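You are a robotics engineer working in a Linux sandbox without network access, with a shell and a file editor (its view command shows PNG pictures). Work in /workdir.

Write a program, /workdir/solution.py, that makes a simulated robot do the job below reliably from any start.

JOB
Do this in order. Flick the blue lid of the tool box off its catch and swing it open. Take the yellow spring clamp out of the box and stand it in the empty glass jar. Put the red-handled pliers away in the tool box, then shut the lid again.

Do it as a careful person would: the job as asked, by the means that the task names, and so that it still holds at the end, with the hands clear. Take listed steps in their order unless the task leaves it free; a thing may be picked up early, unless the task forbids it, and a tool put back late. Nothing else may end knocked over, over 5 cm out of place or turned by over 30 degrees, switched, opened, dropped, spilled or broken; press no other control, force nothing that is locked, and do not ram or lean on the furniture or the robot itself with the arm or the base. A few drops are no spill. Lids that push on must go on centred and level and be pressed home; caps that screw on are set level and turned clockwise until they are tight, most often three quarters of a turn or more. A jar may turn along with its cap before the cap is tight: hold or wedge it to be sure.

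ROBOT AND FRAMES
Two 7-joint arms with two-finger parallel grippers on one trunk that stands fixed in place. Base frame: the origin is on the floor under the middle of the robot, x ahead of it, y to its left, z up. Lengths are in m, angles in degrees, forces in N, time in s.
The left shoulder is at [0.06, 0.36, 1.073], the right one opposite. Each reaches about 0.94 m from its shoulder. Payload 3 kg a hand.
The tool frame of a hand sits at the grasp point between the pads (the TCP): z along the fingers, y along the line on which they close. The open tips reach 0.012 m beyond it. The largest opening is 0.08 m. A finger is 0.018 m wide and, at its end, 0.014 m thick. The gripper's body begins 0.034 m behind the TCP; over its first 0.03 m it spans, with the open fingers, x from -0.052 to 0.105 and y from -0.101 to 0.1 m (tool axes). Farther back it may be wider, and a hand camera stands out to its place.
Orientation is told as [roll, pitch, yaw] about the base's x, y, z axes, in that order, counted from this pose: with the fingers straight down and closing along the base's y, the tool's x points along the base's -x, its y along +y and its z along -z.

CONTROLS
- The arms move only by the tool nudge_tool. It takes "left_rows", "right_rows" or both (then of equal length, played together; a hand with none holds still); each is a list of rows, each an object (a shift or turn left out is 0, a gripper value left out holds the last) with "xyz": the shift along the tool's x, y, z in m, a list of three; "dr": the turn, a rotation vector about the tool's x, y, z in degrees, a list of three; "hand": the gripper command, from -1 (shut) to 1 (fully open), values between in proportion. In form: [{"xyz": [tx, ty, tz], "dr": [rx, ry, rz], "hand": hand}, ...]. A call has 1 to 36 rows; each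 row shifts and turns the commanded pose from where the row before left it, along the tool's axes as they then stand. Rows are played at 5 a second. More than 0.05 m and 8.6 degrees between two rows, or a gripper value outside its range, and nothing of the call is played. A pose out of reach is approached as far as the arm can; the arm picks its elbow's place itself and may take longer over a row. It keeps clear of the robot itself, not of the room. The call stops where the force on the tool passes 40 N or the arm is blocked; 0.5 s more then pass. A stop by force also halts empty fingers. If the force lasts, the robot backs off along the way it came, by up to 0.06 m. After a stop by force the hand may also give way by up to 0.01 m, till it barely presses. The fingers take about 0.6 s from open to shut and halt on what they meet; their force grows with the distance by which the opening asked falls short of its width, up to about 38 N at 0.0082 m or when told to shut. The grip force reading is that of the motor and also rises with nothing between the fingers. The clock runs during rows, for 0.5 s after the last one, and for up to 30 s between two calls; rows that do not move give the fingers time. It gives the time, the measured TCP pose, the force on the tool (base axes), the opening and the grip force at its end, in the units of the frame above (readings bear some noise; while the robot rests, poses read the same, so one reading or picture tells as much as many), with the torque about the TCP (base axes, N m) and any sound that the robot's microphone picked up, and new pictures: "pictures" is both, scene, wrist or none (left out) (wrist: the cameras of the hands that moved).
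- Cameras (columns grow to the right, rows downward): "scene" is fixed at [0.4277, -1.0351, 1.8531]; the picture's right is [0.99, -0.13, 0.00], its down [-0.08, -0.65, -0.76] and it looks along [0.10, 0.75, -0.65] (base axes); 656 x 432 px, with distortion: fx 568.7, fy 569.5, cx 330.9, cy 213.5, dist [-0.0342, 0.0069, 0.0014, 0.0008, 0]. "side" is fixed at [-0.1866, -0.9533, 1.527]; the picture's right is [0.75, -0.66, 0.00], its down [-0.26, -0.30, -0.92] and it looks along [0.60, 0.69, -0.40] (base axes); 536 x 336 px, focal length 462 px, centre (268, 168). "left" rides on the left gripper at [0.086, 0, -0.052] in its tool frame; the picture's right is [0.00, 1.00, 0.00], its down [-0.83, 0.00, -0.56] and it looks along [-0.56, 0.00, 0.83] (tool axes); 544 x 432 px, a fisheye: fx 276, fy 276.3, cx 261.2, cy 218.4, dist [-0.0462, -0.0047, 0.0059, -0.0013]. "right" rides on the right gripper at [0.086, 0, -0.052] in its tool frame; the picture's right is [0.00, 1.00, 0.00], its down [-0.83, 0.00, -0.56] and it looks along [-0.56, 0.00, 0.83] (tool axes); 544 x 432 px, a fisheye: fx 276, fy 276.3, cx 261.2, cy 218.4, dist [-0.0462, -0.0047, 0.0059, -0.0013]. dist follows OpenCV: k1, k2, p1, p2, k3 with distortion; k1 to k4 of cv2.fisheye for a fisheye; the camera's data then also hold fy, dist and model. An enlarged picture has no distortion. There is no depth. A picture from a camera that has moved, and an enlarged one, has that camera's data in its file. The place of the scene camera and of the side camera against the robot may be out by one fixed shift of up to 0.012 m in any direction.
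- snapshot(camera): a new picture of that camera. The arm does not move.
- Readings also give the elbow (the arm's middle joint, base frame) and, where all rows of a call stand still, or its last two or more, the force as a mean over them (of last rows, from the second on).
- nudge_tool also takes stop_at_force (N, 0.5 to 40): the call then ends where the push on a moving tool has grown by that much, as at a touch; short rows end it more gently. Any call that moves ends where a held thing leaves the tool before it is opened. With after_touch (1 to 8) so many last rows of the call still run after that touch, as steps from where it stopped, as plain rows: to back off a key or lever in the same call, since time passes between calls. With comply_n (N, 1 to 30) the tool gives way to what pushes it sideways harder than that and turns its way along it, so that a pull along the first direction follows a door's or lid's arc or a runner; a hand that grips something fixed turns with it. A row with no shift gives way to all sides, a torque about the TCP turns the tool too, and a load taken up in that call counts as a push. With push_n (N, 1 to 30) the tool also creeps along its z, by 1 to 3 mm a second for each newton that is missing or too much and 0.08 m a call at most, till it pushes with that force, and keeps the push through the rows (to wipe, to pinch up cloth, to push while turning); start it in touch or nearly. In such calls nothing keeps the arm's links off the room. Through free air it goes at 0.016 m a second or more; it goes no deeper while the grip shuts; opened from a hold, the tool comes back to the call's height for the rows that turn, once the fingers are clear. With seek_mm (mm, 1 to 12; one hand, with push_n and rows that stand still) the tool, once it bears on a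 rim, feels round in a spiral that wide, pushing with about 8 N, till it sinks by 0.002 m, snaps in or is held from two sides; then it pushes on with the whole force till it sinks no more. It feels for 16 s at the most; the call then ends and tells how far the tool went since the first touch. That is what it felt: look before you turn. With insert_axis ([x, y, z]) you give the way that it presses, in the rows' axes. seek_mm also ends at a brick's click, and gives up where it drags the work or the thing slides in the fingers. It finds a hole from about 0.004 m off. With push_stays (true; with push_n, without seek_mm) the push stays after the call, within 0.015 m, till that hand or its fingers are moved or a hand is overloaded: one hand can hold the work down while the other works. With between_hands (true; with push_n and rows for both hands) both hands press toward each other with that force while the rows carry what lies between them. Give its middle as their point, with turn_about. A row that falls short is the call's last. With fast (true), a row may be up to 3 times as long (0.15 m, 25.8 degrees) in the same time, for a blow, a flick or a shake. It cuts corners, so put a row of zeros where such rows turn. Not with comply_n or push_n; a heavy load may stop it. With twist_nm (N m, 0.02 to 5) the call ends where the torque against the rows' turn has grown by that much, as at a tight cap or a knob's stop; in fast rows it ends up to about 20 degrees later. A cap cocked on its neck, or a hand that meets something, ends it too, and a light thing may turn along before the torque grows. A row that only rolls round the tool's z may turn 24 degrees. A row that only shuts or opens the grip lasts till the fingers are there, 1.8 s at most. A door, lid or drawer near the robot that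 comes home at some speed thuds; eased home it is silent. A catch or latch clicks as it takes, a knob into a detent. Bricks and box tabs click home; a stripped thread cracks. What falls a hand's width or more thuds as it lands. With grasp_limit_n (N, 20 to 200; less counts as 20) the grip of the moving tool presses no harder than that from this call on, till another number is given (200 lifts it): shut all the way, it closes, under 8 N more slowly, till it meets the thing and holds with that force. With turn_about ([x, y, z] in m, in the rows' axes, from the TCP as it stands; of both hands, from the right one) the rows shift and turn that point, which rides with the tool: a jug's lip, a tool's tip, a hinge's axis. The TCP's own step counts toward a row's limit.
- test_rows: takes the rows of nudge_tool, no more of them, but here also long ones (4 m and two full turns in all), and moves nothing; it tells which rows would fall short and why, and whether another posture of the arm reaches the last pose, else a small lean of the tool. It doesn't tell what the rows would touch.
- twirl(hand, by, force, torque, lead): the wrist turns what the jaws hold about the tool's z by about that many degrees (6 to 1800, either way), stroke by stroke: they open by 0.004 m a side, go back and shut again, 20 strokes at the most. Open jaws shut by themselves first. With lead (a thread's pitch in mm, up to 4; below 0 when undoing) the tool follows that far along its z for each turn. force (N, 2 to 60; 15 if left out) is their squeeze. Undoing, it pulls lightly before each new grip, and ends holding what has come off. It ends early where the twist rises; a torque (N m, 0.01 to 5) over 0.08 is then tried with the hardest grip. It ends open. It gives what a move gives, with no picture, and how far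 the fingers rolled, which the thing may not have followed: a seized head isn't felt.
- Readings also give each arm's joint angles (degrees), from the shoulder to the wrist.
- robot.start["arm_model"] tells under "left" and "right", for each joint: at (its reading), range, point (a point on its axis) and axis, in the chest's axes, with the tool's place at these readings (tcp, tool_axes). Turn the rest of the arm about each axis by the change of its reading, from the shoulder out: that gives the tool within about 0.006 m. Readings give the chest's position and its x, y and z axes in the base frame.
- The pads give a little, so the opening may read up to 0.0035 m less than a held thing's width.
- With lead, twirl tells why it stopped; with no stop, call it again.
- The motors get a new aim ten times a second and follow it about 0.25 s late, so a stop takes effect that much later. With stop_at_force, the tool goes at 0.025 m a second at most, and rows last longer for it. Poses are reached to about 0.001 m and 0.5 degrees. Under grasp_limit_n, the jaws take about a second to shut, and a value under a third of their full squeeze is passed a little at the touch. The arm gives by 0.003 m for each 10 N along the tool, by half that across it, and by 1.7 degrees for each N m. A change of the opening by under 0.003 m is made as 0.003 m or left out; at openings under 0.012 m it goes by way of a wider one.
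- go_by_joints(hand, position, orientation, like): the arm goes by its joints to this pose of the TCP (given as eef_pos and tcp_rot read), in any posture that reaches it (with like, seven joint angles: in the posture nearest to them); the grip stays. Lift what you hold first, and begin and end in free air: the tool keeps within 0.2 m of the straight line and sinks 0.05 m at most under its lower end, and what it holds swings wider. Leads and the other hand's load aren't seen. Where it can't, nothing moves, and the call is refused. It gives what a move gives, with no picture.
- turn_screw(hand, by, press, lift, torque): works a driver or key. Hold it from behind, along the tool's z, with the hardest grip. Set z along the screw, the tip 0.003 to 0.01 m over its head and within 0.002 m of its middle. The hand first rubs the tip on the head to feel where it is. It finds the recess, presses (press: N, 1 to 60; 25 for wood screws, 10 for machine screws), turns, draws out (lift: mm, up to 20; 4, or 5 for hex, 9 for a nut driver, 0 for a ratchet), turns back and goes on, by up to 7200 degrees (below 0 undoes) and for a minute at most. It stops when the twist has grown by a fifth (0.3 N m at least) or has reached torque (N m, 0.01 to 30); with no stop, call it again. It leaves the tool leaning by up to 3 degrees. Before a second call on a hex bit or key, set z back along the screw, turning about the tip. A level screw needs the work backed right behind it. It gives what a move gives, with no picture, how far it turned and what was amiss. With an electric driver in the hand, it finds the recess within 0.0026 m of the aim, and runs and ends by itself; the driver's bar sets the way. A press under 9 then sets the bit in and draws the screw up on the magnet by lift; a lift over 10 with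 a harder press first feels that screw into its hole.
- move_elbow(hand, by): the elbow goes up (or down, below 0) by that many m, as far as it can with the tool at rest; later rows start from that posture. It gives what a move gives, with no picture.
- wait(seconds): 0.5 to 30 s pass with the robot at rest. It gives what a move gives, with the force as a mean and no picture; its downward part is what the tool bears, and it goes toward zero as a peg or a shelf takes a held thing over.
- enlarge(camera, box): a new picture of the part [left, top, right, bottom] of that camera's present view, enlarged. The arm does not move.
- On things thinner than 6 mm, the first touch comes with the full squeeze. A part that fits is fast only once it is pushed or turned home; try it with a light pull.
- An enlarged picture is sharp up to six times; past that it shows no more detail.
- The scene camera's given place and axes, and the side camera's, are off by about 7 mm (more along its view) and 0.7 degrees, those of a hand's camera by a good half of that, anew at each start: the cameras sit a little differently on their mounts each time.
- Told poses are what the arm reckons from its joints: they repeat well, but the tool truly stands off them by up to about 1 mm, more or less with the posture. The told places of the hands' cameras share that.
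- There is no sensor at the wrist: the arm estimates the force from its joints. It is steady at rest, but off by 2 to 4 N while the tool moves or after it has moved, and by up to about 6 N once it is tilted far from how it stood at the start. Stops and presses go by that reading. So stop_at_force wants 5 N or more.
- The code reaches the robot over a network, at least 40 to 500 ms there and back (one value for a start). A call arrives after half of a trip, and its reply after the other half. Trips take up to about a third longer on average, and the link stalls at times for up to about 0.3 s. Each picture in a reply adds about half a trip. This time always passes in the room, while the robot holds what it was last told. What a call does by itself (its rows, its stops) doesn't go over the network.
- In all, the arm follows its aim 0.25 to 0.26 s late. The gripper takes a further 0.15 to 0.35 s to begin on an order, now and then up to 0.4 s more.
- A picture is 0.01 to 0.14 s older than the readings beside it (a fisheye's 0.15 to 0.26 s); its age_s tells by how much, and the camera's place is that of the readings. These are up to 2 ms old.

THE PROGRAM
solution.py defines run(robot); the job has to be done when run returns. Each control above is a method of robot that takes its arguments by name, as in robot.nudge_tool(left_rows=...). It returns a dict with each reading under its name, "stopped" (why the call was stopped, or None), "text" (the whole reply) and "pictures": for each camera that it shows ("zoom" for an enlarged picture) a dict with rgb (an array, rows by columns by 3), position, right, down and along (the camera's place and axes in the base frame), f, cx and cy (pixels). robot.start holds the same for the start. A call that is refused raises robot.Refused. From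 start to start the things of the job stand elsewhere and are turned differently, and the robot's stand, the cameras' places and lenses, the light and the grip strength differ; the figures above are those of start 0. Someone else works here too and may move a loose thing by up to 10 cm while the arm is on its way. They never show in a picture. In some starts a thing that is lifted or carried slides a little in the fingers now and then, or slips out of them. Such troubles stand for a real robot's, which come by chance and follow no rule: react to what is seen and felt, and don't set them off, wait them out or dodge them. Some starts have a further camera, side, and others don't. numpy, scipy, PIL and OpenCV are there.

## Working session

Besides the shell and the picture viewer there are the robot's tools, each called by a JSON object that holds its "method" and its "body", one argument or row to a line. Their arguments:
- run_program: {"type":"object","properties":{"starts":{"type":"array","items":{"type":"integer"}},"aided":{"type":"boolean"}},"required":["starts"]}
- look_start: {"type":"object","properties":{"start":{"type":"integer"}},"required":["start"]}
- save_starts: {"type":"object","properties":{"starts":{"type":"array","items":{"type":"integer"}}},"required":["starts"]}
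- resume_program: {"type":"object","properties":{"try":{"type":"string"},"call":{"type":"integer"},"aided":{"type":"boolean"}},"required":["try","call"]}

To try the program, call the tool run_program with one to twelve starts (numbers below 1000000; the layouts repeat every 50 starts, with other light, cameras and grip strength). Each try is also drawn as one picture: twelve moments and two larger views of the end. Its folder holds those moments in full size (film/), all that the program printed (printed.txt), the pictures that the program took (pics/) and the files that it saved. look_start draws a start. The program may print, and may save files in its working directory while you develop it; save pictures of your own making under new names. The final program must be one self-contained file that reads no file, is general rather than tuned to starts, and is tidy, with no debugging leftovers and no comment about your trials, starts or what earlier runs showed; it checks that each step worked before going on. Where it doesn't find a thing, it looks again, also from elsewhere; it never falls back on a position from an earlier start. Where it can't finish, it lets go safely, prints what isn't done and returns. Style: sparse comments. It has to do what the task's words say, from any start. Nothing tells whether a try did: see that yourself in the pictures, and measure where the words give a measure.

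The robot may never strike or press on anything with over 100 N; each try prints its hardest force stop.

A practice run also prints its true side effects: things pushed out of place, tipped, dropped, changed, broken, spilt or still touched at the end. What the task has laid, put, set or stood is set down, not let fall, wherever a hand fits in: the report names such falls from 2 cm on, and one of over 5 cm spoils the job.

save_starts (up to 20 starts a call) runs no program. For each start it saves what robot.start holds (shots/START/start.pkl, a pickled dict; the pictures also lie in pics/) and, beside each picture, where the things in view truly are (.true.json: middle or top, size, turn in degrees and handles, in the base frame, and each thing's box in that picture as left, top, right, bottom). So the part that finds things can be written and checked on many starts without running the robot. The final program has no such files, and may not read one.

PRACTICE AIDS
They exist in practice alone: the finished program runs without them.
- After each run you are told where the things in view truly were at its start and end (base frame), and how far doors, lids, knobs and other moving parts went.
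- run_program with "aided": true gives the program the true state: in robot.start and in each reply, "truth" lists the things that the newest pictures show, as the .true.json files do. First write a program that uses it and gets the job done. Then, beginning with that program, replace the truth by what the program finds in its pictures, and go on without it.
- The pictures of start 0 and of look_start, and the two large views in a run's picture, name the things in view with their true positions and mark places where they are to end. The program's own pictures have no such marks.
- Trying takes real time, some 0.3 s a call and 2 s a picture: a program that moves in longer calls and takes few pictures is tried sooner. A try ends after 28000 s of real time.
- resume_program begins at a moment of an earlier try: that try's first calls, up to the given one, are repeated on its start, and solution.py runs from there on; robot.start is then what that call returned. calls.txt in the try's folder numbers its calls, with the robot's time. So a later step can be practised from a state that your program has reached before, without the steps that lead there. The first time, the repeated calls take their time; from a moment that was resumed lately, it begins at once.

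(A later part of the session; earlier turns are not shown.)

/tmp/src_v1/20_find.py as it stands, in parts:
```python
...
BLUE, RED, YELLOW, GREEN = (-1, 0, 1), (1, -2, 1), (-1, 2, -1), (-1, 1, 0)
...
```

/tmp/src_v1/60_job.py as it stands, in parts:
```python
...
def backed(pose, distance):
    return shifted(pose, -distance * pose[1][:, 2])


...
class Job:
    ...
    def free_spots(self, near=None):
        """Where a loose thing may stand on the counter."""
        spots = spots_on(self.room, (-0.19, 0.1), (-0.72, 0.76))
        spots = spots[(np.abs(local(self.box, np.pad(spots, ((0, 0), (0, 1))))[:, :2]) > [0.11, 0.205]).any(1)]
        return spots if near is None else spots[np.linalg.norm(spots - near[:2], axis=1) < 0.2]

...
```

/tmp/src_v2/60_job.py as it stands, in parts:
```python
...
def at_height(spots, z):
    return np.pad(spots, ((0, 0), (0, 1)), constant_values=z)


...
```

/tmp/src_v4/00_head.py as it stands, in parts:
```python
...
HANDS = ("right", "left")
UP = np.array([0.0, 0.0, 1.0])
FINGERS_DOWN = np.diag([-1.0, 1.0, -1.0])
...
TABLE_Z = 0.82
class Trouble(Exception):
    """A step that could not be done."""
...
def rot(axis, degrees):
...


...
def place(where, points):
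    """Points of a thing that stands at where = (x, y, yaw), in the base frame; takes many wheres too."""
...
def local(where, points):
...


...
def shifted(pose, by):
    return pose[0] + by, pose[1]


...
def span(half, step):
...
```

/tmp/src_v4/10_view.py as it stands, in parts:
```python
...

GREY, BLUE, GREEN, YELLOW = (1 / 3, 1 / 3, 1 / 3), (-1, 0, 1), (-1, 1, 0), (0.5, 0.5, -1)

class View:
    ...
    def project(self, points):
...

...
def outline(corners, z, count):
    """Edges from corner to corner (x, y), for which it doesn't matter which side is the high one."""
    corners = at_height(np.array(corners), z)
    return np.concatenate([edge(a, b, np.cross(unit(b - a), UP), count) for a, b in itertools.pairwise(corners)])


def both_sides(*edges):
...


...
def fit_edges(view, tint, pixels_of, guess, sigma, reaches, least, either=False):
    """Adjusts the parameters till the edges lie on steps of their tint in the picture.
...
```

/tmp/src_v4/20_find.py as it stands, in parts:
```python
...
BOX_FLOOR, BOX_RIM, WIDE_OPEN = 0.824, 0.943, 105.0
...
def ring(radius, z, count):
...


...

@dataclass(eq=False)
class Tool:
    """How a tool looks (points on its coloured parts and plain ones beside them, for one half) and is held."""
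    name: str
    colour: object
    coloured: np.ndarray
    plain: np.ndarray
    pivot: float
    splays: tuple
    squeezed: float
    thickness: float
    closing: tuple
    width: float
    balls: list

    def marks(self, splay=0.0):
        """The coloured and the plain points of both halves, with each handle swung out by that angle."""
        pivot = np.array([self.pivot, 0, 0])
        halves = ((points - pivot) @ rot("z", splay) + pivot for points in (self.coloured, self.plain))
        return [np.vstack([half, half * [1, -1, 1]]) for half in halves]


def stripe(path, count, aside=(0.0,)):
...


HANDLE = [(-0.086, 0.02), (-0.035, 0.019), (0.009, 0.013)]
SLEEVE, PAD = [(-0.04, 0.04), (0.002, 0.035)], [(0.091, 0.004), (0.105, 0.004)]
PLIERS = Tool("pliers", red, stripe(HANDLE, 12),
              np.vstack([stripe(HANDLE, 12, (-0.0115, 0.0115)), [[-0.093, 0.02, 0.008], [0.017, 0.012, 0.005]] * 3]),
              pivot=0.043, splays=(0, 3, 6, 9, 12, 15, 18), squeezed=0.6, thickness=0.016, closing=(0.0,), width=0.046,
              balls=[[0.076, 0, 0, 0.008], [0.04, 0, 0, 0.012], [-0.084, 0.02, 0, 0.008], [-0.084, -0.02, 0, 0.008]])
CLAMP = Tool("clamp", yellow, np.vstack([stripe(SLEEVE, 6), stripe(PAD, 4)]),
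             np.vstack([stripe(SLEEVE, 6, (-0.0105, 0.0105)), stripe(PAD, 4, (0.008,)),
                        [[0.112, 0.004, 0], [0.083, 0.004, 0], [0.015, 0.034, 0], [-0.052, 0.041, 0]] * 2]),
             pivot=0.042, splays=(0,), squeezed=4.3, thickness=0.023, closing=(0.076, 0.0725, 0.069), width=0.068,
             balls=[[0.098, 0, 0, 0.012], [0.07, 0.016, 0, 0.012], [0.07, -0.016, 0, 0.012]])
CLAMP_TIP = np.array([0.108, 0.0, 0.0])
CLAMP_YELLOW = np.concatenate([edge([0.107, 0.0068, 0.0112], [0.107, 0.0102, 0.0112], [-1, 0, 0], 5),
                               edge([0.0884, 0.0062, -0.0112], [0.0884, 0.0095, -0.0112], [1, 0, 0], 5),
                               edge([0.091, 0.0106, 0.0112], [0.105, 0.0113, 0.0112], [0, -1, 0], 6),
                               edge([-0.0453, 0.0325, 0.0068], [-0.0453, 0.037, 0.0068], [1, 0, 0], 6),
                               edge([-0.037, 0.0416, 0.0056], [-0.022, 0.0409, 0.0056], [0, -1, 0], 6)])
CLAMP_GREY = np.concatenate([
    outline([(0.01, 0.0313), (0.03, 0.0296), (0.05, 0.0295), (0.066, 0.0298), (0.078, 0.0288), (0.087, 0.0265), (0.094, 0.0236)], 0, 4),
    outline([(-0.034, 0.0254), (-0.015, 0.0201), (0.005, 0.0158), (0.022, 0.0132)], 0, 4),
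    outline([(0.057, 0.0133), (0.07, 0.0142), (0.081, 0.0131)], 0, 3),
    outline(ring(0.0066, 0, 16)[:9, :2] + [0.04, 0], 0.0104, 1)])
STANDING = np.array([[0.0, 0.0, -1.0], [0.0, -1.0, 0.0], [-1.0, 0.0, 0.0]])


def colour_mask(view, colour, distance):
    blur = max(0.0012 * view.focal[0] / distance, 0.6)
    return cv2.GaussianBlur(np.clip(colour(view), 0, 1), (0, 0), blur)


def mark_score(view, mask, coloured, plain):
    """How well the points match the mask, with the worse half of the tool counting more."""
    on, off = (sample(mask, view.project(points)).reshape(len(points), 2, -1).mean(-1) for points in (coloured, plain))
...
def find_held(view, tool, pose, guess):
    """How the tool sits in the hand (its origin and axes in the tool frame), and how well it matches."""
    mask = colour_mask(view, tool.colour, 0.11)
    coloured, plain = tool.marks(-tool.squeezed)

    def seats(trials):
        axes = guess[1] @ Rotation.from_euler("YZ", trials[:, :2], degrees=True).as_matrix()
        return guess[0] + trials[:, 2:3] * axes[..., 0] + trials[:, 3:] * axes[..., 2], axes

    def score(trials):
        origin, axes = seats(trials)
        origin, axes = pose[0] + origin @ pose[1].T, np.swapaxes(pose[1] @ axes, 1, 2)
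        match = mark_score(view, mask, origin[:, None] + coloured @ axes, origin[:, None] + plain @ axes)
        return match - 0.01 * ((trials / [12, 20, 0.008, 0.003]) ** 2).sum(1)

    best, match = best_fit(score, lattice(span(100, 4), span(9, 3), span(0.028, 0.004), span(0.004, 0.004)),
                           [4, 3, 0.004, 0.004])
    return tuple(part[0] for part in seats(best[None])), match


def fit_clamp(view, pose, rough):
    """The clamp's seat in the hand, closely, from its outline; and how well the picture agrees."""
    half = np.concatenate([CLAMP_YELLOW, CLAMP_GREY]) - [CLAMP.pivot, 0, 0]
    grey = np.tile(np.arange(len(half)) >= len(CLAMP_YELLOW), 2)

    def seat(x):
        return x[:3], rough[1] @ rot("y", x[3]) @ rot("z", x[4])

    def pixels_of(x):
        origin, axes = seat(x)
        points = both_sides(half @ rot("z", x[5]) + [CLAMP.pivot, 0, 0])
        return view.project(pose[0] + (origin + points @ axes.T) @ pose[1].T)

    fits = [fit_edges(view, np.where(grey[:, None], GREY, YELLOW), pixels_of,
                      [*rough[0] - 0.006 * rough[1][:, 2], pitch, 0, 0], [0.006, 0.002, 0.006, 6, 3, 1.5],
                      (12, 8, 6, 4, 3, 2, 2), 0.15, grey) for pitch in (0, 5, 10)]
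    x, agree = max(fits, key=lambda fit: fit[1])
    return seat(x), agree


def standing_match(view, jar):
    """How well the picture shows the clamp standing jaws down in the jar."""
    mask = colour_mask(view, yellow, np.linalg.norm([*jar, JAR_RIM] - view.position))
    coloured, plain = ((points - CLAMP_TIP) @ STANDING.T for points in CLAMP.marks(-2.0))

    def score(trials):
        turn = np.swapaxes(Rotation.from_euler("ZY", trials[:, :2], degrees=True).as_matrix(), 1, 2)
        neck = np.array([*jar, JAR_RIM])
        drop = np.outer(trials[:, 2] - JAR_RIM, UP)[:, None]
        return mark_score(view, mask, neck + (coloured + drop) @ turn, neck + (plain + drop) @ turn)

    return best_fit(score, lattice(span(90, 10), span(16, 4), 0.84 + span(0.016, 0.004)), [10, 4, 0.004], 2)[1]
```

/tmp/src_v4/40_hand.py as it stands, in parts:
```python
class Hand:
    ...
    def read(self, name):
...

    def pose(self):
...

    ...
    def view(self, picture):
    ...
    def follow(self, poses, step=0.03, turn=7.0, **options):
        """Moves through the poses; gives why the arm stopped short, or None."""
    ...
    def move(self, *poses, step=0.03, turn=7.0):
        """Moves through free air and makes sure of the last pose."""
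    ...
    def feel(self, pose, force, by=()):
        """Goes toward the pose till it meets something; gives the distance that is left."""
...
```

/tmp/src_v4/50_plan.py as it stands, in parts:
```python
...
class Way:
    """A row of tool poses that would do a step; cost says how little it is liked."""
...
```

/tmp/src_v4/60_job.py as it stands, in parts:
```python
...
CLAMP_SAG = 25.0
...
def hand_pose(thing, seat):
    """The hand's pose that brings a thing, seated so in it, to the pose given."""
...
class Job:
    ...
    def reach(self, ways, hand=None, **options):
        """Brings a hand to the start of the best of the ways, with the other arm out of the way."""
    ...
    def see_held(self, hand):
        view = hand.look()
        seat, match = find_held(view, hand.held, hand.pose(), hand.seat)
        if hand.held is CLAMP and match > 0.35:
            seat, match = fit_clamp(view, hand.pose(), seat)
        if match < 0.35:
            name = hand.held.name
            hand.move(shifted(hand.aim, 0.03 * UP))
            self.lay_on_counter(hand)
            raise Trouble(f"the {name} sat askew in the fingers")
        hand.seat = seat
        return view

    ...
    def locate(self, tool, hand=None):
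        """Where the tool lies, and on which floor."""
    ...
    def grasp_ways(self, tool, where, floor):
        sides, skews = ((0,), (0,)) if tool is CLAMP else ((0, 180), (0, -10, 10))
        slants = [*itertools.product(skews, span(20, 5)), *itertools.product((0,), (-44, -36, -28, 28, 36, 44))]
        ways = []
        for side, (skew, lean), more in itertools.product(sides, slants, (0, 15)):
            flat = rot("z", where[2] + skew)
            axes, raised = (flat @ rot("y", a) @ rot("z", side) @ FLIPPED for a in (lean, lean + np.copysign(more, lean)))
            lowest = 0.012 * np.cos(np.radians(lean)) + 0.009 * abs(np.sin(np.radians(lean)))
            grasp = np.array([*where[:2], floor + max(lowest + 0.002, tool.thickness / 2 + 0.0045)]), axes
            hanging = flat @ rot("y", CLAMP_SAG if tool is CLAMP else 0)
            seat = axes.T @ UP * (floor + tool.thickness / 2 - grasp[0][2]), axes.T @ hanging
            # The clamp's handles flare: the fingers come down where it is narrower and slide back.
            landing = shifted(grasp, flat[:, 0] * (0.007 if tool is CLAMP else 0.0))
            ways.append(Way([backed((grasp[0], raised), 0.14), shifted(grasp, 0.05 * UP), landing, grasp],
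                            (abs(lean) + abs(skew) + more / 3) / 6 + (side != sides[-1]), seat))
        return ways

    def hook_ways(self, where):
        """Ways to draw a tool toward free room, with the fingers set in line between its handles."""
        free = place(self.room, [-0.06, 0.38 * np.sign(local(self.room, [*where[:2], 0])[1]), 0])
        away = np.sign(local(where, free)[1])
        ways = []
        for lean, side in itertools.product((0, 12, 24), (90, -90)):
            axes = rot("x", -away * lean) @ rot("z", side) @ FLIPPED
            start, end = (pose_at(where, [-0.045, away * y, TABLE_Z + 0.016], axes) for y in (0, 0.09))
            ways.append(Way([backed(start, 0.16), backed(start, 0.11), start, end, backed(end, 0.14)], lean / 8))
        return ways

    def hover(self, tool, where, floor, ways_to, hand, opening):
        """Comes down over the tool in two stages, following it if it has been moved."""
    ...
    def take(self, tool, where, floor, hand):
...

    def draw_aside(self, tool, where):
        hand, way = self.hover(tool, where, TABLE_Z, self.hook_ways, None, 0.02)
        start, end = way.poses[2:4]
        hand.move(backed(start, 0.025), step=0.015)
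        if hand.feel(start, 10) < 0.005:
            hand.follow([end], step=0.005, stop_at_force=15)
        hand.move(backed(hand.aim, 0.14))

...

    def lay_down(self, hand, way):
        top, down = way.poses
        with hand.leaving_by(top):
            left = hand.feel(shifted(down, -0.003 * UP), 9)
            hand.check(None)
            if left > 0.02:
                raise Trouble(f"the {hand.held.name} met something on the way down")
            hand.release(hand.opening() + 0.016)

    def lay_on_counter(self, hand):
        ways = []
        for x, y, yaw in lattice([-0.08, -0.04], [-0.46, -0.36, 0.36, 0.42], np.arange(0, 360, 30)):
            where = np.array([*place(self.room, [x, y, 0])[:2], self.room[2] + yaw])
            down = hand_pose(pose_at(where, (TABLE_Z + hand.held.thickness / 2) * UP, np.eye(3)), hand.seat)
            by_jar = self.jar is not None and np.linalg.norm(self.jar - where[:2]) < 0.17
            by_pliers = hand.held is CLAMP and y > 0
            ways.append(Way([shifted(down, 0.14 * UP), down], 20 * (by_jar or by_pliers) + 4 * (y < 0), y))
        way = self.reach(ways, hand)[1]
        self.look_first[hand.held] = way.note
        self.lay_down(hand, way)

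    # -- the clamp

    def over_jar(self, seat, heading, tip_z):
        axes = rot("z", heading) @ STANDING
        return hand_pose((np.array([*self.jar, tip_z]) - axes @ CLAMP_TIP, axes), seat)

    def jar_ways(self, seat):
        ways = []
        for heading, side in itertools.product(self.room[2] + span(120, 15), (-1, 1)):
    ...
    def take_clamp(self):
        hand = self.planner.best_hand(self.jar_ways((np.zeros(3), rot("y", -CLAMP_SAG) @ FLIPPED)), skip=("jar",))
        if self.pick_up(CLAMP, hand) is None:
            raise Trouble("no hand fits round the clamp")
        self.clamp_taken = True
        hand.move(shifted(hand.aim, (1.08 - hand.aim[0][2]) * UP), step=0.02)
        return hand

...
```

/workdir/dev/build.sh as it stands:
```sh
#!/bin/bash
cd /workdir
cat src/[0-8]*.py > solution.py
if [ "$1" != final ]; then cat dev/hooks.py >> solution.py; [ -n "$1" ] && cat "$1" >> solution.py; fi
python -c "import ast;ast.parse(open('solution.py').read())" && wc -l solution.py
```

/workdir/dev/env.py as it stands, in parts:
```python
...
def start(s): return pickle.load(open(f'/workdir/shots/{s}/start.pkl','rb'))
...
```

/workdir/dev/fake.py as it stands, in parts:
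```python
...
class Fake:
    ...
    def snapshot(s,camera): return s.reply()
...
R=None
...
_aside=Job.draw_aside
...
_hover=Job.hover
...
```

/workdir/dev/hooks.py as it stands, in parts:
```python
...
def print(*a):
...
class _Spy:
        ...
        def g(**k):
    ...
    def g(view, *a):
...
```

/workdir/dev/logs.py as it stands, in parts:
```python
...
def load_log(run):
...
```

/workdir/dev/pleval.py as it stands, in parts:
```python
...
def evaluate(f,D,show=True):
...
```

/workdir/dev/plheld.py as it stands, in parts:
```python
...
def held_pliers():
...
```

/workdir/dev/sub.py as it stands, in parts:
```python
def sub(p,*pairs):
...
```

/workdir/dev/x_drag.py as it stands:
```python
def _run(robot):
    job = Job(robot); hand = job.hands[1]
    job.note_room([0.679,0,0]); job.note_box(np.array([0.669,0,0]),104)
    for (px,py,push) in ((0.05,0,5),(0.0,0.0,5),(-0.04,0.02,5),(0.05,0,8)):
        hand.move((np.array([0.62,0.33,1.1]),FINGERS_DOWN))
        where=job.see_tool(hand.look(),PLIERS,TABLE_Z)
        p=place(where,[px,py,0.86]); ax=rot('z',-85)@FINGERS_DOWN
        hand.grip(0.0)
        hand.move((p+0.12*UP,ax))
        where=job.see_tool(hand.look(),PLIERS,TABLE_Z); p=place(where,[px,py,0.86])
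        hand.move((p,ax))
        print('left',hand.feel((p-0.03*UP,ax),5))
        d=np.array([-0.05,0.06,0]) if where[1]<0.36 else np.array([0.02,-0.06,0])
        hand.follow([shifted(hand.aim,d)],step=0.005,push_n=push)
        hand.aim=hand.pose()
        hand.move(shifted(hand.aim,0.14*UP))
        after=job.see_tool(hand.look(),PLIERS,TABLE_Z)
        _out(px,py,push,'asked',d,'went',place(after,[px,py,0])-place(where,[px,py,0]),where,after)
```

{"method": "resume_program", "body": {
  "try": "032_start12",
  "call": 73,
  "aided": true
}}

```text
start 12: the program ran to its end; ended at 123 s after 0 calls; force stops 0; side effects: none; picture: runs/033_start12/film.png
truly, at the start (base frame, m): tool box lid middle [0.679, 0.0, 0.987], turned to -0.0 degrees (shut 0.0, open 105.0); preserving jar middle [0.609, -0.402, 0.876], turned -17.0 degrees; pliers middle [0.65, 0.268, 0.828], turned -173.0 degrees; cheese safe right door middle [0.439, 0.57, 1.3], turned to 0.0 degrees (shut 0.0, open 95.0)
truly, at the end (base frame, m): tool box lid middle [0.842, 0.0, 1.038], turned to 103.7 degrees (shut 0.0, open 105.0); spring clamp middle [0.613, -0.423, 0.904], turned -63.0 degrees; preserving jar middle [0.609, -0.403, 0.876], turned -16.0 degrees; pliers middle [0.717, 0.262, 0.828], turned 150.0 degrees; tool box top [0.669, 0.0, 0.824], turned -90.0 degrees; tool box middle [0.669, 0.0, 0.881], turned -90.0 degrees; 500 g brass weight middle [0.78, 0.452, 0.847], turned -90.0 degrees; slow cooker lid middle [0.963, 0.09, 1.025], turned -90.0 degrees; cheese safe right door middle [0.439, 0.57, 1.3], turned to 0.0 degrees (shut 0.0, open 95.0); 200 g brass weight middle [0.78, 0.514, 0.84], turned -90.0 degrees; balance weights pan middle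 [0.95, 0.452, 0.931], turned to -0.0 degrees (shut -9.0, open 9.0); jam table lid drawer middle [0.759, 0.271, 0.715], slid to 0.0 (shut 0.0, open 0.352); slow cooker middle [0.963, 0.09, 0.91], turned -90.0 degrees
truly, parts that move: tool box lid turns from 0 (shut) to 105 (open) degrees: -0 at the start, -0 to 103.7 on the way, 103.7 at the end; cheese safe right door turns from 0 (shut) to 95 (open) degrees: 0 at the start, 0 to 0 on the way, 0 at the end; cheese safe left door turns from 0 (shut) to 95 (open) degrees: 0 at the start, 0 to 0 on the way, 0 at the end; slow cooker heat dial turns from 210 (shut) to 0 (open) degrees: 210 at the start, 210 to 210 on the way, 210 at the end; jam table spoon drawer slides from 0 (shut) to 352 (open) mm: 0 at the start, 0 to 0 on the way, 0 at the end; left hot plate heat dial turns from 210 (shut) to 0 (open) degrees: 210 at the start, 210 to 210 on the way, 210 at the end; jam table lid drawer slides from 0 (shut) to 352 (open) mm: 0 at the start, 0 to 0 on the way, 0 at the end; raisins tin lid turns from 0 (shut) to 105 (open) degrees: -0 at the start, -0 to -0 on the way, -0 at the end
KeyError: 'right'
```

```bash
cd /workdir; ls dev; cat > dev/resume_head.py <<'E'
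def _resumed(robot):
    r = robot.wait(seconds=0.5)
    for k, v in r.items():
        if k != "pictures": robot.start[k] = v
    pics = {}
    for h in HANDS: pics[h] = robot.snapshot(camera=h)["pictures"][h]
    robot.start["pictures"] = pics
    return Job(robot)
E
sed -i 's/job = Job(robot);/job = _resumed(robot);/' dev/x_drag.py; cat dev/resume_head.py dev/x_drag.py > /tmp/x.py; dev/build.sh /tmp/x.py
```

```text
base0.py
boxcal.py
boxcheck.py
boxdata.py
build.sh
calib.py
cam.py
clampcal.py
clampdata.py
e1.py
e10.py
e11.py
e12.py
e13.py
e14.py
e15.py
e16.py
e2.py
e3.py
e4.py
e5.py
e6.py
e7.py
e8.py
e9.py
env.py
fake.py
fakeall.sh
held.py
heldcheck.py
hooks.py
jarcheck.py
jardata.py
kin.py
lay.py
logs.py
mont.py
mounts.pkl
pleval.py
plheld.py
refind.py
sub.py
summ.py
tr.sh
x1.py
x_drag.py
1600 solution.py
```

{"method": "resume_program", "body": {
  "try": "032_start12",
  "call": 73,
  "aided": true
}}

```text
start 12: the program ran to its end; ended at 195 s after 47 calls; force stops 0; side effects: none; picture: runs/034_start12/film.png
truly, at the start (base frame, m): tool box lid middle [0.679, 0.0, 0.987], turned to -0.0 degrees (shut 0.0, open 105.0); preserving jar middle [0.609, -0.402, 0.876], turned -17.0 degrees; pliers middle [0.65, 0.268, 0.828], turned -173.0 degrees; cheese safe right door middle [0.439, 0.57, 1.3], turned to 0.0 degrees (shut 0.0, open 95.0)
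truly, at the end (base frame, m): tool box lid middle [0.842, 0.001, 1.037], turned to 105.0 degrees (shut 0.0, open 105.0); spring clamp middle [0.613, -0.423, 0.904], turned -63.0 degrees; preserving jar middle [0.609, -0.403, 0.876], turned -16.0 degrees; pliers middle [0.601, 0.368, 0.828], turned 146.0 degrees; tool box top [0.667, 0.0, 0.824], turned -90.0 degrees; 500 g brass weight middle [0.78, 0.452, 0.847], turned -90.0 degrees; 200 g brass weight middle [0.78, 0.514, 0.84], turned -90.0 degrees; 100 g brass weight middle [0.78, 0.576, 0.836], turned -90.0 degrees; jam table lid drawer middle [0.759, 0.271, 0.715], slid to 0.0 (shut 0.0, open 0.352); 50 g brass weight middle [0.78, 0.638, 0.833], turned -90.0 degrees; cheese safe right door middle [0.439, 0.57, 1.3], turned to 0.0 degrees (shut 0.0, open 95.0); jam table cover drawer middle [0.759, 0.599, 0.715], slid to 0.0 (shut 0.0, open 0.352); balance weights pan middle [0.95, 0.452, 0.931], turned to -0.0 degrees (shut -9.0, open 9.0); 20 g brass weight middle [0.78, 0.7, 0.829], turned -90.0 degrees; slow cooker heat dial middle [0.833, 0.09, 0.872], turned to 210.0 degrees (shut 210.0, open 0.0); tool box middle [0.667, 0.0, 0.881], turned -90.0 degrees
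truly, parts that move: tool box lid turns from 0 (shut) to 105 (open) degrees: -0 at the start, -0 to 105 on the way, 105 at the end; cheese safe right door turns from 0 (shut) to 95 (open) degrees: 0 at the start, 0 to 0 on the way, 0 at the end; balance weights pan turns from -9 (shut) to 9 (open) degrees: -0 at the start, -0 to -0 on the way, -0 at the end; jam table lid drawer slides from 0 (shut) to 352 (open) mm: 0 at the start, 0 to 0 on the way, 0 at the end; slow cooker heat dial turns from 210 (shut) to 0 (open) degrees: 210 at the start, 210 to 210 on the way, 210 at the end; balance beam turns from -7 (shut) to 7 (open) degrees: 0 at the start, 0 to 0 on the way, 0 at the end; jam table cover drawer slides from 0 (shut) to 352 (open) mm: 0 at the start, 0 to 0 on the way, 0 at the end; jam table spoon drawer slides from 0 (shut) to 352 (open) mm: 0 at the start, 0 to 0 on the way, 0 at the end
0.05 0 5 asked [-0.05  0.06  0.  ] went [-0.044  0.054  0.   ] [  0.7111   0.2577 150.375 ] [  0.6643   0.3073 144.375 ]
0.0 0.0 5 asked [-0.05  0.06  0.  ] went [-0.0429  0.0541  0.    ] [  0.6643   0.3072 144.75  ] [  0.6215   0.3613 146.25  ]
-0.04 0.02 5 asked [ 0.02 -0.06  0.  ] went [ 0.0183 -0.0511  0.    ] [  0.6221   0.3608 145.5   ] [  0.6394   0.309  147.    ]
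0.05 0 8 asked [-0.05  0.06  0.  ] went [-0.0467  0.0561  0.    ] [  0.6406   0.3091 146.625 ] [  0.5938   0.3653 146.625 ]
```

```bash
cd /workdir; cat dev/sub.py; cat dev/heldcheck.py; grep -n "fit_clamp\|find_held\|hook" dev/fake.py dev/hooks.py; ls -la /tmp/held.pkl; sed -n 1,200p dev/fake.py
```

```text
def sub(p,*pairs):
    s=open(p).read()
    for a,b in pairs:
        assert s.count(a)==1,(a,s.count(a))
        s=s.replace(a,b)
    open(p,'w').write(s)
exec(open('/workdir/dev/logs.py').read())
for run in sys.argv[1:]:
    V,C=load_log(run)
    for e in C:
        if e[0]!='find_held' or e[2][0]!='clamp': continue
        v=V[e[1]]; t=v.truth.get('spring clamp')
        if not t: continue
        seat=find_held(v,CLAMP,v.pose,e[2][2])[0]
        p,A=v.pose; o=p+A@seat[0]; X=A@seat[1]
        tilt=np.degrees(np.arctan2(-X[2,0],X[2,2]))
        c=X.T@(np.array(t['centre'])-o); h=X.T@(np.array(t['handles'][0])-o)
        tip=o+X@CLAMP_TIP
        j=v.truth.get('preserving jar'); d=''
        if j and tip[2]<0.97: d=(X.T@(np.array([*j['centre'][:2],tip[2]])-tip)*1000).round(1)
        print(run,e[1],'tilt true',t['tilt'],'est %.1f'%tilt,'centre',(c*1000).round(1),'handle',(h*1000).round(1),'jar-tip',d,'op',v.opening)
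dev/fake.py:59:find_held=lambda view,tool,pose,guess:(guess,1)
dev/fake.py:60:fit_clamp=lambda view,pose,guess:(guess,1)
dev/hooks.py:46:        print("   >", name, getattr(view, "tag", ""), [x.name for x in a if isinstance(x, Tool)], out if name not in ("find_held", "fit_clamp") else (out[0][0], Rotation.from_matrix(out[0][1] @ FLIPPED).as_euler("YZX", degrees=True), out[1]))
dev/hooks.py:49:for _n in ("find_shut_box", "fit_box", "find_jar", "find_lying", "find_held", "fit_clamp", "jar_has_moved", "standing_match"):
-rw-r--r-- 1 agent agent 25451832 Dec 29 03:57 /tmp/held.pkl
exec(open('/workdir/dev/env.py').read())
import traceback
def truth(s):
    d={}
    for f in glob.glob(f'/workdir/shots/{s}/pics/*.true.json'):
        for t in json.load(open(f))['things']: d[t['name']]=t
    return d
class Fake:
    class Refused(Exception): pass
    def __init__(s,n,verbose):
        s.start=start(n); T=truth(n); s.v=verbose
        s.arm={h:Arm(s.start,h) for h in HANDS}; s.q={h:np.array(s.start[h+'_joint angles']) for h in HANDS}
        s.aim={h:(np.array(s.start[h+'_eef_pos']),rot('xyz',s.start[h+'_tcp_rot'])@FINGERS_DOWN) for h in HANDS}
        s.op={h:0.08 for h in HANDS}; s.calls=0; s.jcalls=0; s.rows=0
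        ax=T['tool box lid']['axis']; yaw=np.degrees(np.arctan2(-ax[0],ax[1])); c=place([*T['tool box lid']['pivot'][:2],yaw],[-0.106,0,0])
        s.box=np.array([*c[:2],yaw]); s.lid=0; s.jar=np.array(T['preserving jar']['centre'][:2])
        p=T['pliers']; s.pl=np.array([*place([*p['centre'][:2],p['yaw']],[0.004,0.007,0])[:2],p['yaw']]); s.step=''; s.trace=[]
    def reply(s):
        r={'stopped':None,'text':'','pictures':s.start['pictures']}
        for h in HANDS:
            p,R,_=s.arm[h].forward(s.q[h]); r[h+'_eef_pos']=p[0]; r[h+'_tcp_rot']=Rotation.from_matrix(R[0]@FINGERS_DOWN).as_euler('xyz',degrees=True)
            r[h+'_joint angles']=s.q[h]; r[h+'_opening']=s.op[h]; r[h+'_ft_force']=[0,0,0]; r[h+'_finger_force']=38
        return r
    def snapshot(s,camera): return s.reply()
    def nudge_tool(s,**k):
        h='left' if 'left_rows' in k else 'right'; s.calls+=1
        assert 1<=len(k[h+'_rows'])<=36
        for row in k[h+'_rows']:
            p,R=s.aim[h]; d=np.array(row.get('xyz',[0,0,0.])); w=np.array(row.get('dr',[0,0,0.])); s.rows+=1
            m=3 if k.get('fast') else 1
            assert np.linalg.norm(d)<=0.05*m and np.linalg.norm(w)<=8.6*m
            s.aim[h]=(p+R@d,R@rotvec(w))
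            q,ok=s.arm[h].solve(*s.aim[h],s.q[h],10); s.q[h]=q[0]; s.trace.append((h,q[0]))
            if not ok[0]: print('   SHORT',s.step,h,s.aim[h][0],q[0].round())
            if 'hand' in row:
                s.op[h]=(row['hand']+1)*0.04
                if s.op[h]<0.01:
                    l=local(s.box,s.aim[h][0])
                    if abs(l[1])<0.01 and (l[0]>-0.125) and l[2]>0.94: s.op[h]=0.07
                    elif l[2]<0.85: s.op[h]=0.046
                    elif l[2]<1.0 and np.linalg.norm(s.aim[h][0][:2]-s.jar)<0.02: s.op[h]=0.054
        if k.get('fast'): s.lid=2.4
        return s.reply()
    def go_by_joints(s,hand,position,orientation,like):
        s.calls+=1; s.jcalls+=1
        s.aim[hand]=(np.array(position),rot('xyz',orientation)@FINGERS_DOWN)
        q,ok=s.arm[hand].solve(*s.aim[hand],np.array(like),20); assert ok[0]; s.q[hand]=q[0]; s.trace.append((hand,q[0]))
        return s.reply()
R=None
find_mount=lambda p,o:(np.zeros(6),1)
find_shut_box=lambda v:(R.box+[0.005,0.005,1],1)
def fit_box(view,where,angle,edges,reach):
    if edges is OVER_OPEN_LID or edges is FROM_ABOVE: return where,105,1
    return R.box,(0 if R.step=='shut_lid' else R.lid),1
find_jar=lambda v,t,s:(R.jar,1)
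def find_lying(view,tool,floor,spots):
    if tool is CLAMP: return np.array([*place(R.box,[0.016,0,0])[:2],R.box[2]+180]),1
    return R.pl,1
find_held=lambda view,tool,pose,guess:(guess,1)
fit_clamp=lambda view,pose,guess:(guess,1)
jar_has_moved=lambda v,j:False
_aside=Job.draw_aside
def aside(self,tool,where):
    _aside(self,tool,where); away=np.sign(local(where,place(self.room,[-0.06,0.38,0]))[1])
    R.pl=np.array([*place(where,[0,away*0.07,0])[:2],where[2]]); R.notes.append('HOOK')
Job.draw_aside=aside
_lay=Job.lay_down
def lay(self,hand,way):
    seat=hand.seat; _lay(self,hand,way); p,A=way.poses[1]; x=(A@seat[1])[:,0]
    if np.abs(local(self.box,p)[1])>0.2:
        R.pl=np.array([*(p+A@seat[0])[:2],np.degrees(np.arctan2(x[1],x[0]))]); R.notes.append('STAGE')
Job.lay_down=lay
standing_match=lambda v,j:1
_hover=Job.hover
def hover(self,tool,*a):
    h,w=_hover(self,tool,*a); R.notes.append(f'({tool.name[0]} lean {np.degrees(np.arccos(min(1,-w.poses[2][1][2,2]))):.0f} cost {w.cost:.1f})'); return h,w
Job.hover=hover
_pt=Job.pinching_tab
def pt(self,hand,angle,pitches):
    R.notes.append(str(pitches).replace(' ','')); return _pt(self,hand,angle,pitches)
Job.pinching_tab=pt
_ch=Planner.rank
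def ch(self,ways,hands,*a,**k):
    try: out=_ch(self,ways,hands,*a,**k)
    except OutOfReach:
        if R.v: print('  plan',R.step,len(ways),[h.side for h in hands],None)
        raise
    o=out[0]
    if R.v: print('  plan',R.step,len(ways),[h.side for h in hands],(o[1].side,o[2].round(),o[0].note if not isinstance(o[0].note,tuple) else '',o[0].poses[-1][0]))
    if len(hands)==2: R.notes.append(o[1].side[0])
    return out
Planner.rank=ch
_tr=Planner.travel
def tr(self,*a):
    ok=_tr(self,*a)
    if not ok: R.notes.append('NOROUTE')
    return ok
Planner.travel=tr
def go(n,verbose=False):
    global R
    R=Fake(n,verbose); R.notes=[]; t=time.time()
    try:
        job=Job(R)
        for name in ('survey','open_lid','move_clamp','stow_pliers','shut_lid'):
            R.step=name; j=R.jcalls; getattr(job,name)(); R.notes.append(f'{name[:5]}:{R.jcalls-j}')
        for h in job.hands: job.park(h)
        res='ok'
    except Trouble as e:
        res=f'FAIL {R.step} {e}'
        if verbose: traceback.print_exc()
    print(n,res,'calls',R.calls,'rows',R.rows,' '.join(R.notes),round(time.time()-t),'s',flush=True)
if __name__=='__main__':
    a=[int(x) for x in sys.argv[1:] if x!='v']
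    for n in a: go(n,'v' in sys.argv)
```

```bash
cd /workdir; cat > /tmp/e.py <<'E'
exec(open('/workdir/dev/sub.py').read())
s=open('src/20_find.py').read()
a=s.index('@dataclass(eq=False)\nclass Tool'); b=s.index('    pivot: float')
s=s[:a]+'''@dataclass(eq=False)
class Tool:
    """How one half of a tool looks (points on its coloured parts, plain ones beside them, edges) and how it is held."""
    name: str
    colour: object
    tint: tuple
    coloured: np.ndarray
    plain: np.ndarray
    coloured_edges: list
    grey_edges: list
'''+s[b:]
a=s.index('HANDLE = [(-0.086'); b=s.index('STANDING = ')
s=s[:a]+'''HANDLE = [(-0.086, 0.02), (-0.035, 0.019), (0.009, 0.013)]
PLIERS = Tool(
    "pliers", red, RED, coloured=stripe(HANDLE, 12),
    plain=np.vstack([stripe(HANDLE, 12, (-0.0115, 0.0115)), [[-0.093, 0.02, 0.008], [0.017, 0.012, 0.005]] * 3]),
    coloured_edges=[outline([(-0.082, 0.0258), (-0.05, 0.0266), (-0.022, 0.0256)], 0, 6),
                    outline([(0.005, 0.006), (-0.005, 0.0072), (-0.025, 0.0115), (-0.05, 0.0134), (-0.082, 0.0132)], 0, 4),
                    outline([(-0.0875, 0.016), (-0.0875, 0.023)], 0.005, 6)],
    grey_edges=[outline([(0.036, 0.0118), (0.066, 0.012), (0.083, 0.0062)], 0.002, 6),
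                outline([(0.0845, 0.005), (0.0845, 0.001)], 0.002, 4),
                outline([(0.06, 0.0004), (0.083, 0.0005)], 0.003, 6),
                outline([(0.016, 0.0052), (0.026, 0.003)], 0, 3)],
    pivot=0.043, splays=(0, 3, 6, 9, 12, 15, 18), squeezed=0.6, thickness=0.016, closing=(0.0,), width=0.046,
    balls=[[0.076, 0, 0, 0.008], [0.04, 0, 0, 0.012], [-0.084, 0.02, 0, 0.008], [-0.084, -0.02, 0, 0.008]])
SLEEVE, PAD = [(-0.04, 0.04), (0.002, 0.035)], [(0.091, 0.004), (0.105, 0.004)]
CLAMP = Tool(
    "clamp", yellow, YELLOW, coloured=np.vstack([stripe(SLEEVE, 6), stripe(PAD, 4)]),
    plain=np.vstack([stripe(SLEEVE, 6, (-0.0105, 0.0105)), stripe(PAD, 4, (0.008,)),
                     [[0.112, 0.004, 0], [0.083, 0.004, 0], [0.015, 0.034, 0], [-0.052, 0.041, 0]] * 2]),
    coloured_edges=[outline([(0.107, 0.0102), (0.107, 0.0068)], 0.0112, 5),
                    outline([(0.0884, 0.0062), (0.0884, 0.0095)], -0.0112, 5),
                    outline([(0.091, 0.0106), (0.105, 0.0113)], 0.0112, 6),
                    outline([(-0.0453, 0.0325), (-0.0453, 0.037)], 0.0068, 6),
                    outline([(-0.037, 0.0416), (-0.022, 0.0409)], 0.0056, 6)],
    grey_edges=[outline([(0.01, 0.0313), (0.03, 0.0296), (0.05, 0.0295), (0.066, 0.0298), (0.078, 0.0288),
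                         (0.087, 0.0265), (0.094, 0.0236)], 0, 4),
                outline([(-0.034, 0.0254), (-0.015, 0.0201), (0.005, 0.0158), (0.022, 0.0132)], 0, 4),
                outline([(0.057, 0.0133), (0.07, 0.0142), (0.081, 0.0131)], 0, 3),
                outline(ring(0.0066, 0, 16)[:9, :2] + [0.04, 0], 0.0104, 1)],
    pivot=0.042, splays=(0,), squeezed=4.3, thickness=0.023, closing=(0.076, 0.0725, 0.069), width=0.068,
    balls=[[0.098, 0, 0, 0.012], [0.07, 0.016, 0, 0.012], [0.07, -0.016, 0, 0.012]])
CLAMP_TIP = np.array([0.108, 0.0, 0.0])
'''+s[b:]
a=s.index('def fit_clamp('); b=s.index('def standing_match')
s=s[:a]+'''def fit_held(view, tool, pose, guesses):
    """The tool's seat in the hand, closely, from its outline; and how well the picture agrees."""
    pivot = np.array([tool.pivot, 0, 0])
    half = np.concatenate(tool.coloured_edges + tool.grey_edges) - pivot
    grey = np.tile(np.arange(len(half)) >= sum(map(len, tool.coloured_edges)), 2)

    def refined(guess, pitch):
        def seat(x):
            return x[:3], guess[1] @ rot("y", x[3]) @ rot("z", x[4])

        def pixels_of(x):
            origin, axes = seat(x)
            return view.project(pose[0] + (origin + both_sides(half @ rot("z", x[5]) + pivot) @ axes.T) @ pose[1].T)

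        x, agree = fit_edges(view, np.where(grey[:, None], GREY, tool.tint), pixels_of, [*guess[0], pitch, 0, 0],
                             [0.006, 0.002, 0.006, 6, 3, 1.5], (12, 8, 6, 4, 3, 2, 2), 0.15, grey)
        return seat(x), agree

    return max(itertools.starmap(refined, itertools.product(guesses, span(10, 5))), key=lambda fit: fit[1])


'''+s[b:]
open('src/20_find.py','w').write(s)
sub('src/20_find.py',
 ('"""How the tool sits in the hand (its origin','"""Roughly how the tool sits in the hand (its origin'),
 ('''    return tuple(part[0] for part in seats(best[None])), match''','''    origin, axes = (part[0] for part in seats(best[None]))
    return (origin - tool.thickness / 4 * axes[:, 2], axes), match'''))
sub('src/10_view.py',
 ('GREY, BLUE, GREEN, YELLOW = (1 / 3, 1 / 3, 1 / 3), (-1, 0, 1), (-1, 1, 0), (0.5, 0.5, -1)','GREY, BLUE, GREEN, YELLOW, RED = (1 / 3, 1 / 3, 1 / 3), (-1, 0, 1), (-1, 1, 0), (0.5, 0.5, -1), (1, -2, 1)'),
 ('''"""Edges from corner to corner (x, y), for which it doesn't matter which side is the high one."""''','''"""Edges from corner to corner (x, y), with the high side on the right."""'''))
s=open('src/60_job.py').read()
a=s.index('    def hook_ways('); b=s.index('    def hover(')
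s=s[:a]+'''    def free_spots(self, tool):
        """Places on the counter with room round them, each with how little it is liked."""
        for x, y in itertools.product((-0.08, -0.04), (-0.46, -0.36, 0.36, 0.42)):
            spot = place(self.room, [x, y, 0])[:2]
            if self.jar is None or np.linalg.norm(self.jar - spot) > 0.17:
                yield spot, 20 * (tool is CLAMP and y > 0) + 4 * (y < 0)

    def drag_ways(self, tool, where, floor):
        """Ways to slide a tool into free room, with the shut fingers pressing on its pivot."""
        pivot = place(where, [tool.pivot, 0, floor + tool.thickness + 0.012])
        middle = (place(where, [0.03, 0, 0]) if tool is CLAMP else where)[:2]
        spots = [self.box[:2]] if floor == BOX_FLOOR else [spot for spot, _ in self.free_spots(tool)]
        shift = min(at_height(spots - middle, 0), key=np.linalg.norm)
        along = rot("z", self.room[2])[:, 1]
        ways = []
        for bend, yaw, lean in itertools.product((0, 1), range(0, 360, 15), span(24, 12)):
            axes = rot("z", self.room[2] + yaw) @ rot("y", lean) @ FINGERS_DOWN
            start, corner, end = ((pivot + by, axes) for by in (0, bend * (shift @ along) * along, shift))
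            ways.append(Way([backed(start, 0.16), backed(start, 0.11), start, corner, end, backed(end, 0.14)],
                            bend + abs(lean) / 8))
        return ways

'''+s[b:]
a=s.index('    def draw_aside('); b=s.index('    def lay_down(')
s=s[:a]+'''    def draw_aside(self, tool, where, floor):
        hand, way = self.hover(tool, where, floor, lambda seen: self.drag_ways(tool, seen, floor), None, 0.0)
        start, *path = way.poses[2:5]
        hand.move(backed(start, 0.015), step=0.015)
        if hand.feel(backed(start, -0.008), 5) < 0.016:
            sunk = (hand.aim[0] - start[0]) * UP
            hand.follow([shifted(pose, sunk) for pose in path], step=0.008, push_n=5)
        hand.aim = hand.pose()
        hand.move(backed(hand.aim, 0.14))

    def pick_up(self, tool, hand=None):
        """Finds the tool and takes it, first making room round it if need be; None for pliers that are put away."""
        for _ in range(4):
            where, floor = self.locate(tool, hand)
            put_away = tool is PLIERS and floor == BOX_FLOOR
            if put_away and self.pliers_laid:
                return None
            try:
                return self.take(tool, where, floor, hand)
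            except OutOfReach:
                if put_away:
                    return None
                self.draw_aside(tool, where, floor)
        raise Trouble(f"no hand fits round the {tool.name}")

'''+s[b:]
a=s.index('    def lay_on_counter('); b=s.index('    # -- the clamp')
s=s[:a]+'''    def lay_on_counter(self, hand):
        """Set down aslant, a tool swivels flat between the pads."""
        ways = []
        for (spot, cost), yaw, slant in itertools.product(self.free_spots(hand.held), range(0, 360, 30), span(24, 12)):
            lying = np.append(spot, TABLE_Z + hand.held.thickness / 2), rot("z", self.room[2] + yaw) @ rot("y", slant)
            down = hand_pose(lying, hand.seat)
            ways.append(Way([shifted(down, 0.14 * UP), down], cost + abs(slant) / 3))
        way = self.reach(ways, hand)[1]
        self.look_first[hand.held] = local(self.room, way.poses[1][0])[1]
        self.lay_down(hand, way)

'''+s[b:]
open('src/60_job.py','w').write(s)
sub('src/60_job.py',
 ('''        if hand.held is CLAMP and match > 0.35:
            seat, match = fit_clamp(view, hand.pose(), seat)
''','''        if match > 0.35:
            seat, match = fit_held(view, hand.held, hand.pose(), (seat, hand.seat))
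'''),
 ('''hanging = flat @ rot("y", CLAMP_SAG if tool is CLAMP else 0)''','''hanging = rot("z", where[2]) @ rot("y", CLAMP_SAG if tool is CLAMP else 0)'''),
 ('''        if self.pick_up(CLAMP, hand) is None:
            raise Trouble("no hand fits round the clamp")
''','''        self.pick_up(CLAMP, hand)
'''))
sub('dev/hooks.py',('("find_held", "fit_clamp") else','("find_held", "fit_held") else'),('"find_held", "fit_clamp", "jar','"find_held", "fit_held", "jar'))
sub('dev/fake.py',('fit_clamp=lambda view,pose,guess:(guess,1)','fit_held=lambda view,tool,pose,guesses:(guesses[0],1)'),
('''def aside(self,tool,where):
    _aside(self,tool,where); away=np.sign(local(where,place(self.room,[-0.06,0.38,0]))[1])
    R.pl=np.array([*place(where,[0,away*0.07,0])[:2],where[2]]); R.notes.append('HOOK')''',
'''def aside(self,tool,where,floor):
    _aside(self,tool,where,floor); w=R.way
    new=np.array([*(where[:2]+0.92*(w.poses[4][0]-w.poses[2][0])[:2]),where[2]]); R.notes.append('DRAG')
    if tool is CLAMP: R.cl=new
    else: R.pl=new'''),
('''    if tool is CLAMP: return np.array([*place(R.box,[0.016,0,0])[:2],R.box[2]+180]),1
''','''    if tool is CLAMP: return R.cl,1
'''),
("s.step=''; s.trace=[]","s.step=''; s.trace=[]; s.cl=np.array([*place(s.box,[0.016,0,0])[:2],s.box[2]+180])"),
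("h,w=_hover(self,tool,*a);","h,w=_hover(self,tool,*a); R.way=w;"))
E
python /tmp/e.py && cat > /tmp/a.py <<'E'
__name__='y'
exec(open('/workdir/dev/pleval.py').read())
_ts=true_seat
def true_seat(v):
    s=_ts(v)
    return s and (s[0]+s[1]@[0.003,0.0075,0.002],s[1])
def f(v,tool,pose,g):
    r,m=find_held(v,tool,pose,g); return fit_held(v,tool,pose,(r,g))
D=[d for d in held_pliers() if d[0]>='028']
D=[(n,t,v,(g[0],g[1]@rot('z',-10)) if (n,t)in(('032_start18',19),) else (g[0],g[1]@rot('z',10)) if (n,t)==('030_start45',21) else g,o) for n,t,v,g,o in D]
evaluate(f,D)
# clamp: new against the old fits
for d in sorted(glob.glob('/workdir/runs/03[12]*')):
    V,C=load_log(d); out=[]
    for e0,e1 in zip(C,C[1:]):
        if e0[0]=='find_held' and e1[0]=='fit_clamp':
            v=V[e0[1]]; s,m=f(v,CLAMP,v.pose,e0[2][2]); o=e1[3]
            out.append('%.1f (%.2f>%.2f)'%(1000*np.linalg.norm(s[0]+s[1]@CLAMP_TIP-o[0][0]-o[0][1]@CLAMP_TIP),o[1],m))
    print(d[-11:],*out)
E
python /tmp/a.py
```

```text
028_start3 18 0 d [5.1 1.4 0.3] turn [-0. -1.  1.] end err 5.8 m 0.56 0.2s
028_start43 20 180 d [-2.5 -0.9 -0.5] turn [-0. -5. -0.] end err 8.0 m 0.79 0.2s
030_start2 21 0 d [ 8.  -0.6 -0.8] turn [ 0.  1. -0.] end err 8.5 m 0.60 0.2s
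030_start2 23 0 d [-0.1  0.2 -2.3] turn [ 0. -2. -0.] end err 5.5 m 0.68 0.2s
030_start3 18 0 d [ 0.6  1.9 -1.7] turn [ 0. -1.  1.] end err 3.9 m 0.68 0.2s
030_start3 20 0 d [ 0.7 -0.   1.3] turn [ 0. -8. -1.] end err 13.6 m 0.60 0.2s
030_start45 21 0 d [ 0.3 -0.  -4.4] turn [-0. -4. -2.] end err 11.1 m 0.56 0.2s
030_start45 23 0 d [ 2.8 -3.6  3.7] turn [-0. -2. -3.] end err 10.9 m 0.61 0.2s
031_start22 20 180 d [-1.4  1.3 -0.2] turn [ 0.  4. -0.] end err 7.1 m 0.71 0.2s
031_start4 19 0 d [-0.8 -1.1 -2. ] turn [ 0. -2.  0.] end err 5.1 m 0.55 0.2s
031_start4 21 0 d [ 5.4 -0.4  0.2] turn [-0. -0. -0.] end err 5.6 m 0.52 0.2s
032_start11 20 180 d [1.5 0.8 0.5] turn [-0.  8. -0.] end err 12.3 m 0.57 0.2s
032_start13 19 0 d [-1.3 -1.2 -2.2] turn [-0. -0.  1.] end err 3.6 m 0.73 0.2s
032_start13 21 0 d [ 5.3  0.4 -0.8] turn [-0.  4. -0.] end err 8.2 m 0.59 0.2s
032_start15 22 0 d [-1.5 -1.6 -4.9] turn [-0.  1.  0.] end err 6.6 m 0.65 0.2s
032_start15 24 0 d [ 4.4  2.1 -0.8] turn [ 0.  1. -1.] end err 5.8 m 0.66 0.2s
032_start17 23 180 d [-1.1 -0.6  2. ] turn [-0.  5.  0.] end err 10.0 m 0.72 0.2s
032_start18 19 0 d [ 1.1 -1.3 -1.9] turn [-3. -2.  1.] end err 5.8 m 0.57 0.2s
0 14 mean 7.1 max 13.6
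180 34 mean 4.3 max 12.3
031_start10 0.0 (0.83>0.83) 0.0 (0.85>0.85) 0.2 (0.91>0.93) 0.2 (0.89>0.89)
031_start22 0.0 (0.74>0.75) 0.0 (0.83>0.83) 0.0 (0.86>0.88) 0.0 (0.90>0.91)
/031_start4 0.0 (0.64>0.65) 0.1 (0.80>0.80) 0.0 (0.85>0.86) 0.1 (0.88>0.87)
/031_start5 0.0 (0.75>0.75) 0.0 (0.75>0.77) 0.5 (0.88>0.88) 0.0 (0.83>0.85)
/031_start6 0.0 (0.77>0.77) 0.1 (0.90>0.90) 0.1 (0.83>0.86) 0.1 (0.90>0.91)
/031_start7 0.1 (0.90>0.90) 0.0 (0.82>0.82) 0.1 (0.90>0.90) 0.1 (0.94>0.96)
/031_start8 0.1 (0.77>0.80) 0.0 (0.77>0.78) 0.0 (0.93>0.93) 0.8 (0.80>0.84)
/031_start9 0.0 (0.88>0.88) 0.0 (0.81>0.82) 0.2 (0.79>0.81) 0.1 (0.80>0.81)
/032_start0 0.3 (0.74>0.73) 0.2 (0.79>0.80) 0.1 (0.78>0.79) 0.1 (0.86>0.88)
032_start11 0.0 (0.82>0.82) 0.0 (0.88>0.89) 0.3 (0.89>0.90) 0.1 (0.83>0.85)
032_start12 0.1 (0.78>0.81) 0.0 (0.79>0.81) 0.0 (0.86>0.89) 0.0 (0.89>0.89)
032_start13 0.0 (0.78>0.79) 0.1 (0.86>0.87) 0.0 (0.90>0.89) 0.0 (0.95>0.96)
032_start14 0.7 (0.69>0.71) 0.0 (0.70>0.70) 0.0 (0.82>0.82) 0.1 (0.86>0.87)
032_start15 0.0 (0.83>0.83) 0.0 (0.86>0.87) 0.1 (0.81>0.81) 0.0 (0.84>0.83)
032_start16 1.0 (0.82>0.82) 0.0 (0.83>0.84) 0.1 (0.90>0.92) 0.0 (0.96>0.97)
032_start17 2.2 (0.80>0.81) 0.3 (0.81>0.82) 0.1 (0.90>0.90) 0.1 (0.85>0.87)
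032_start18 0.0 (0.84>0.85) 0.0 (0.80>0.79) 0.0 (0.93>0.94) 0.0 (0.82>0.84)
032_start19 0.1 (0.64>0.67) 0.1 (0.86>0.87) 14.5 (0.64>0.83) 0.2 (0.79>0.79) 0.1 (0.79>0.79) 10.5 (0.65>0.81) 0.5 (0.73>0.76) 10.5 (0.62>0.72) 16.5 (0.60>0.81) 13.8 (0.57>0.74)
```

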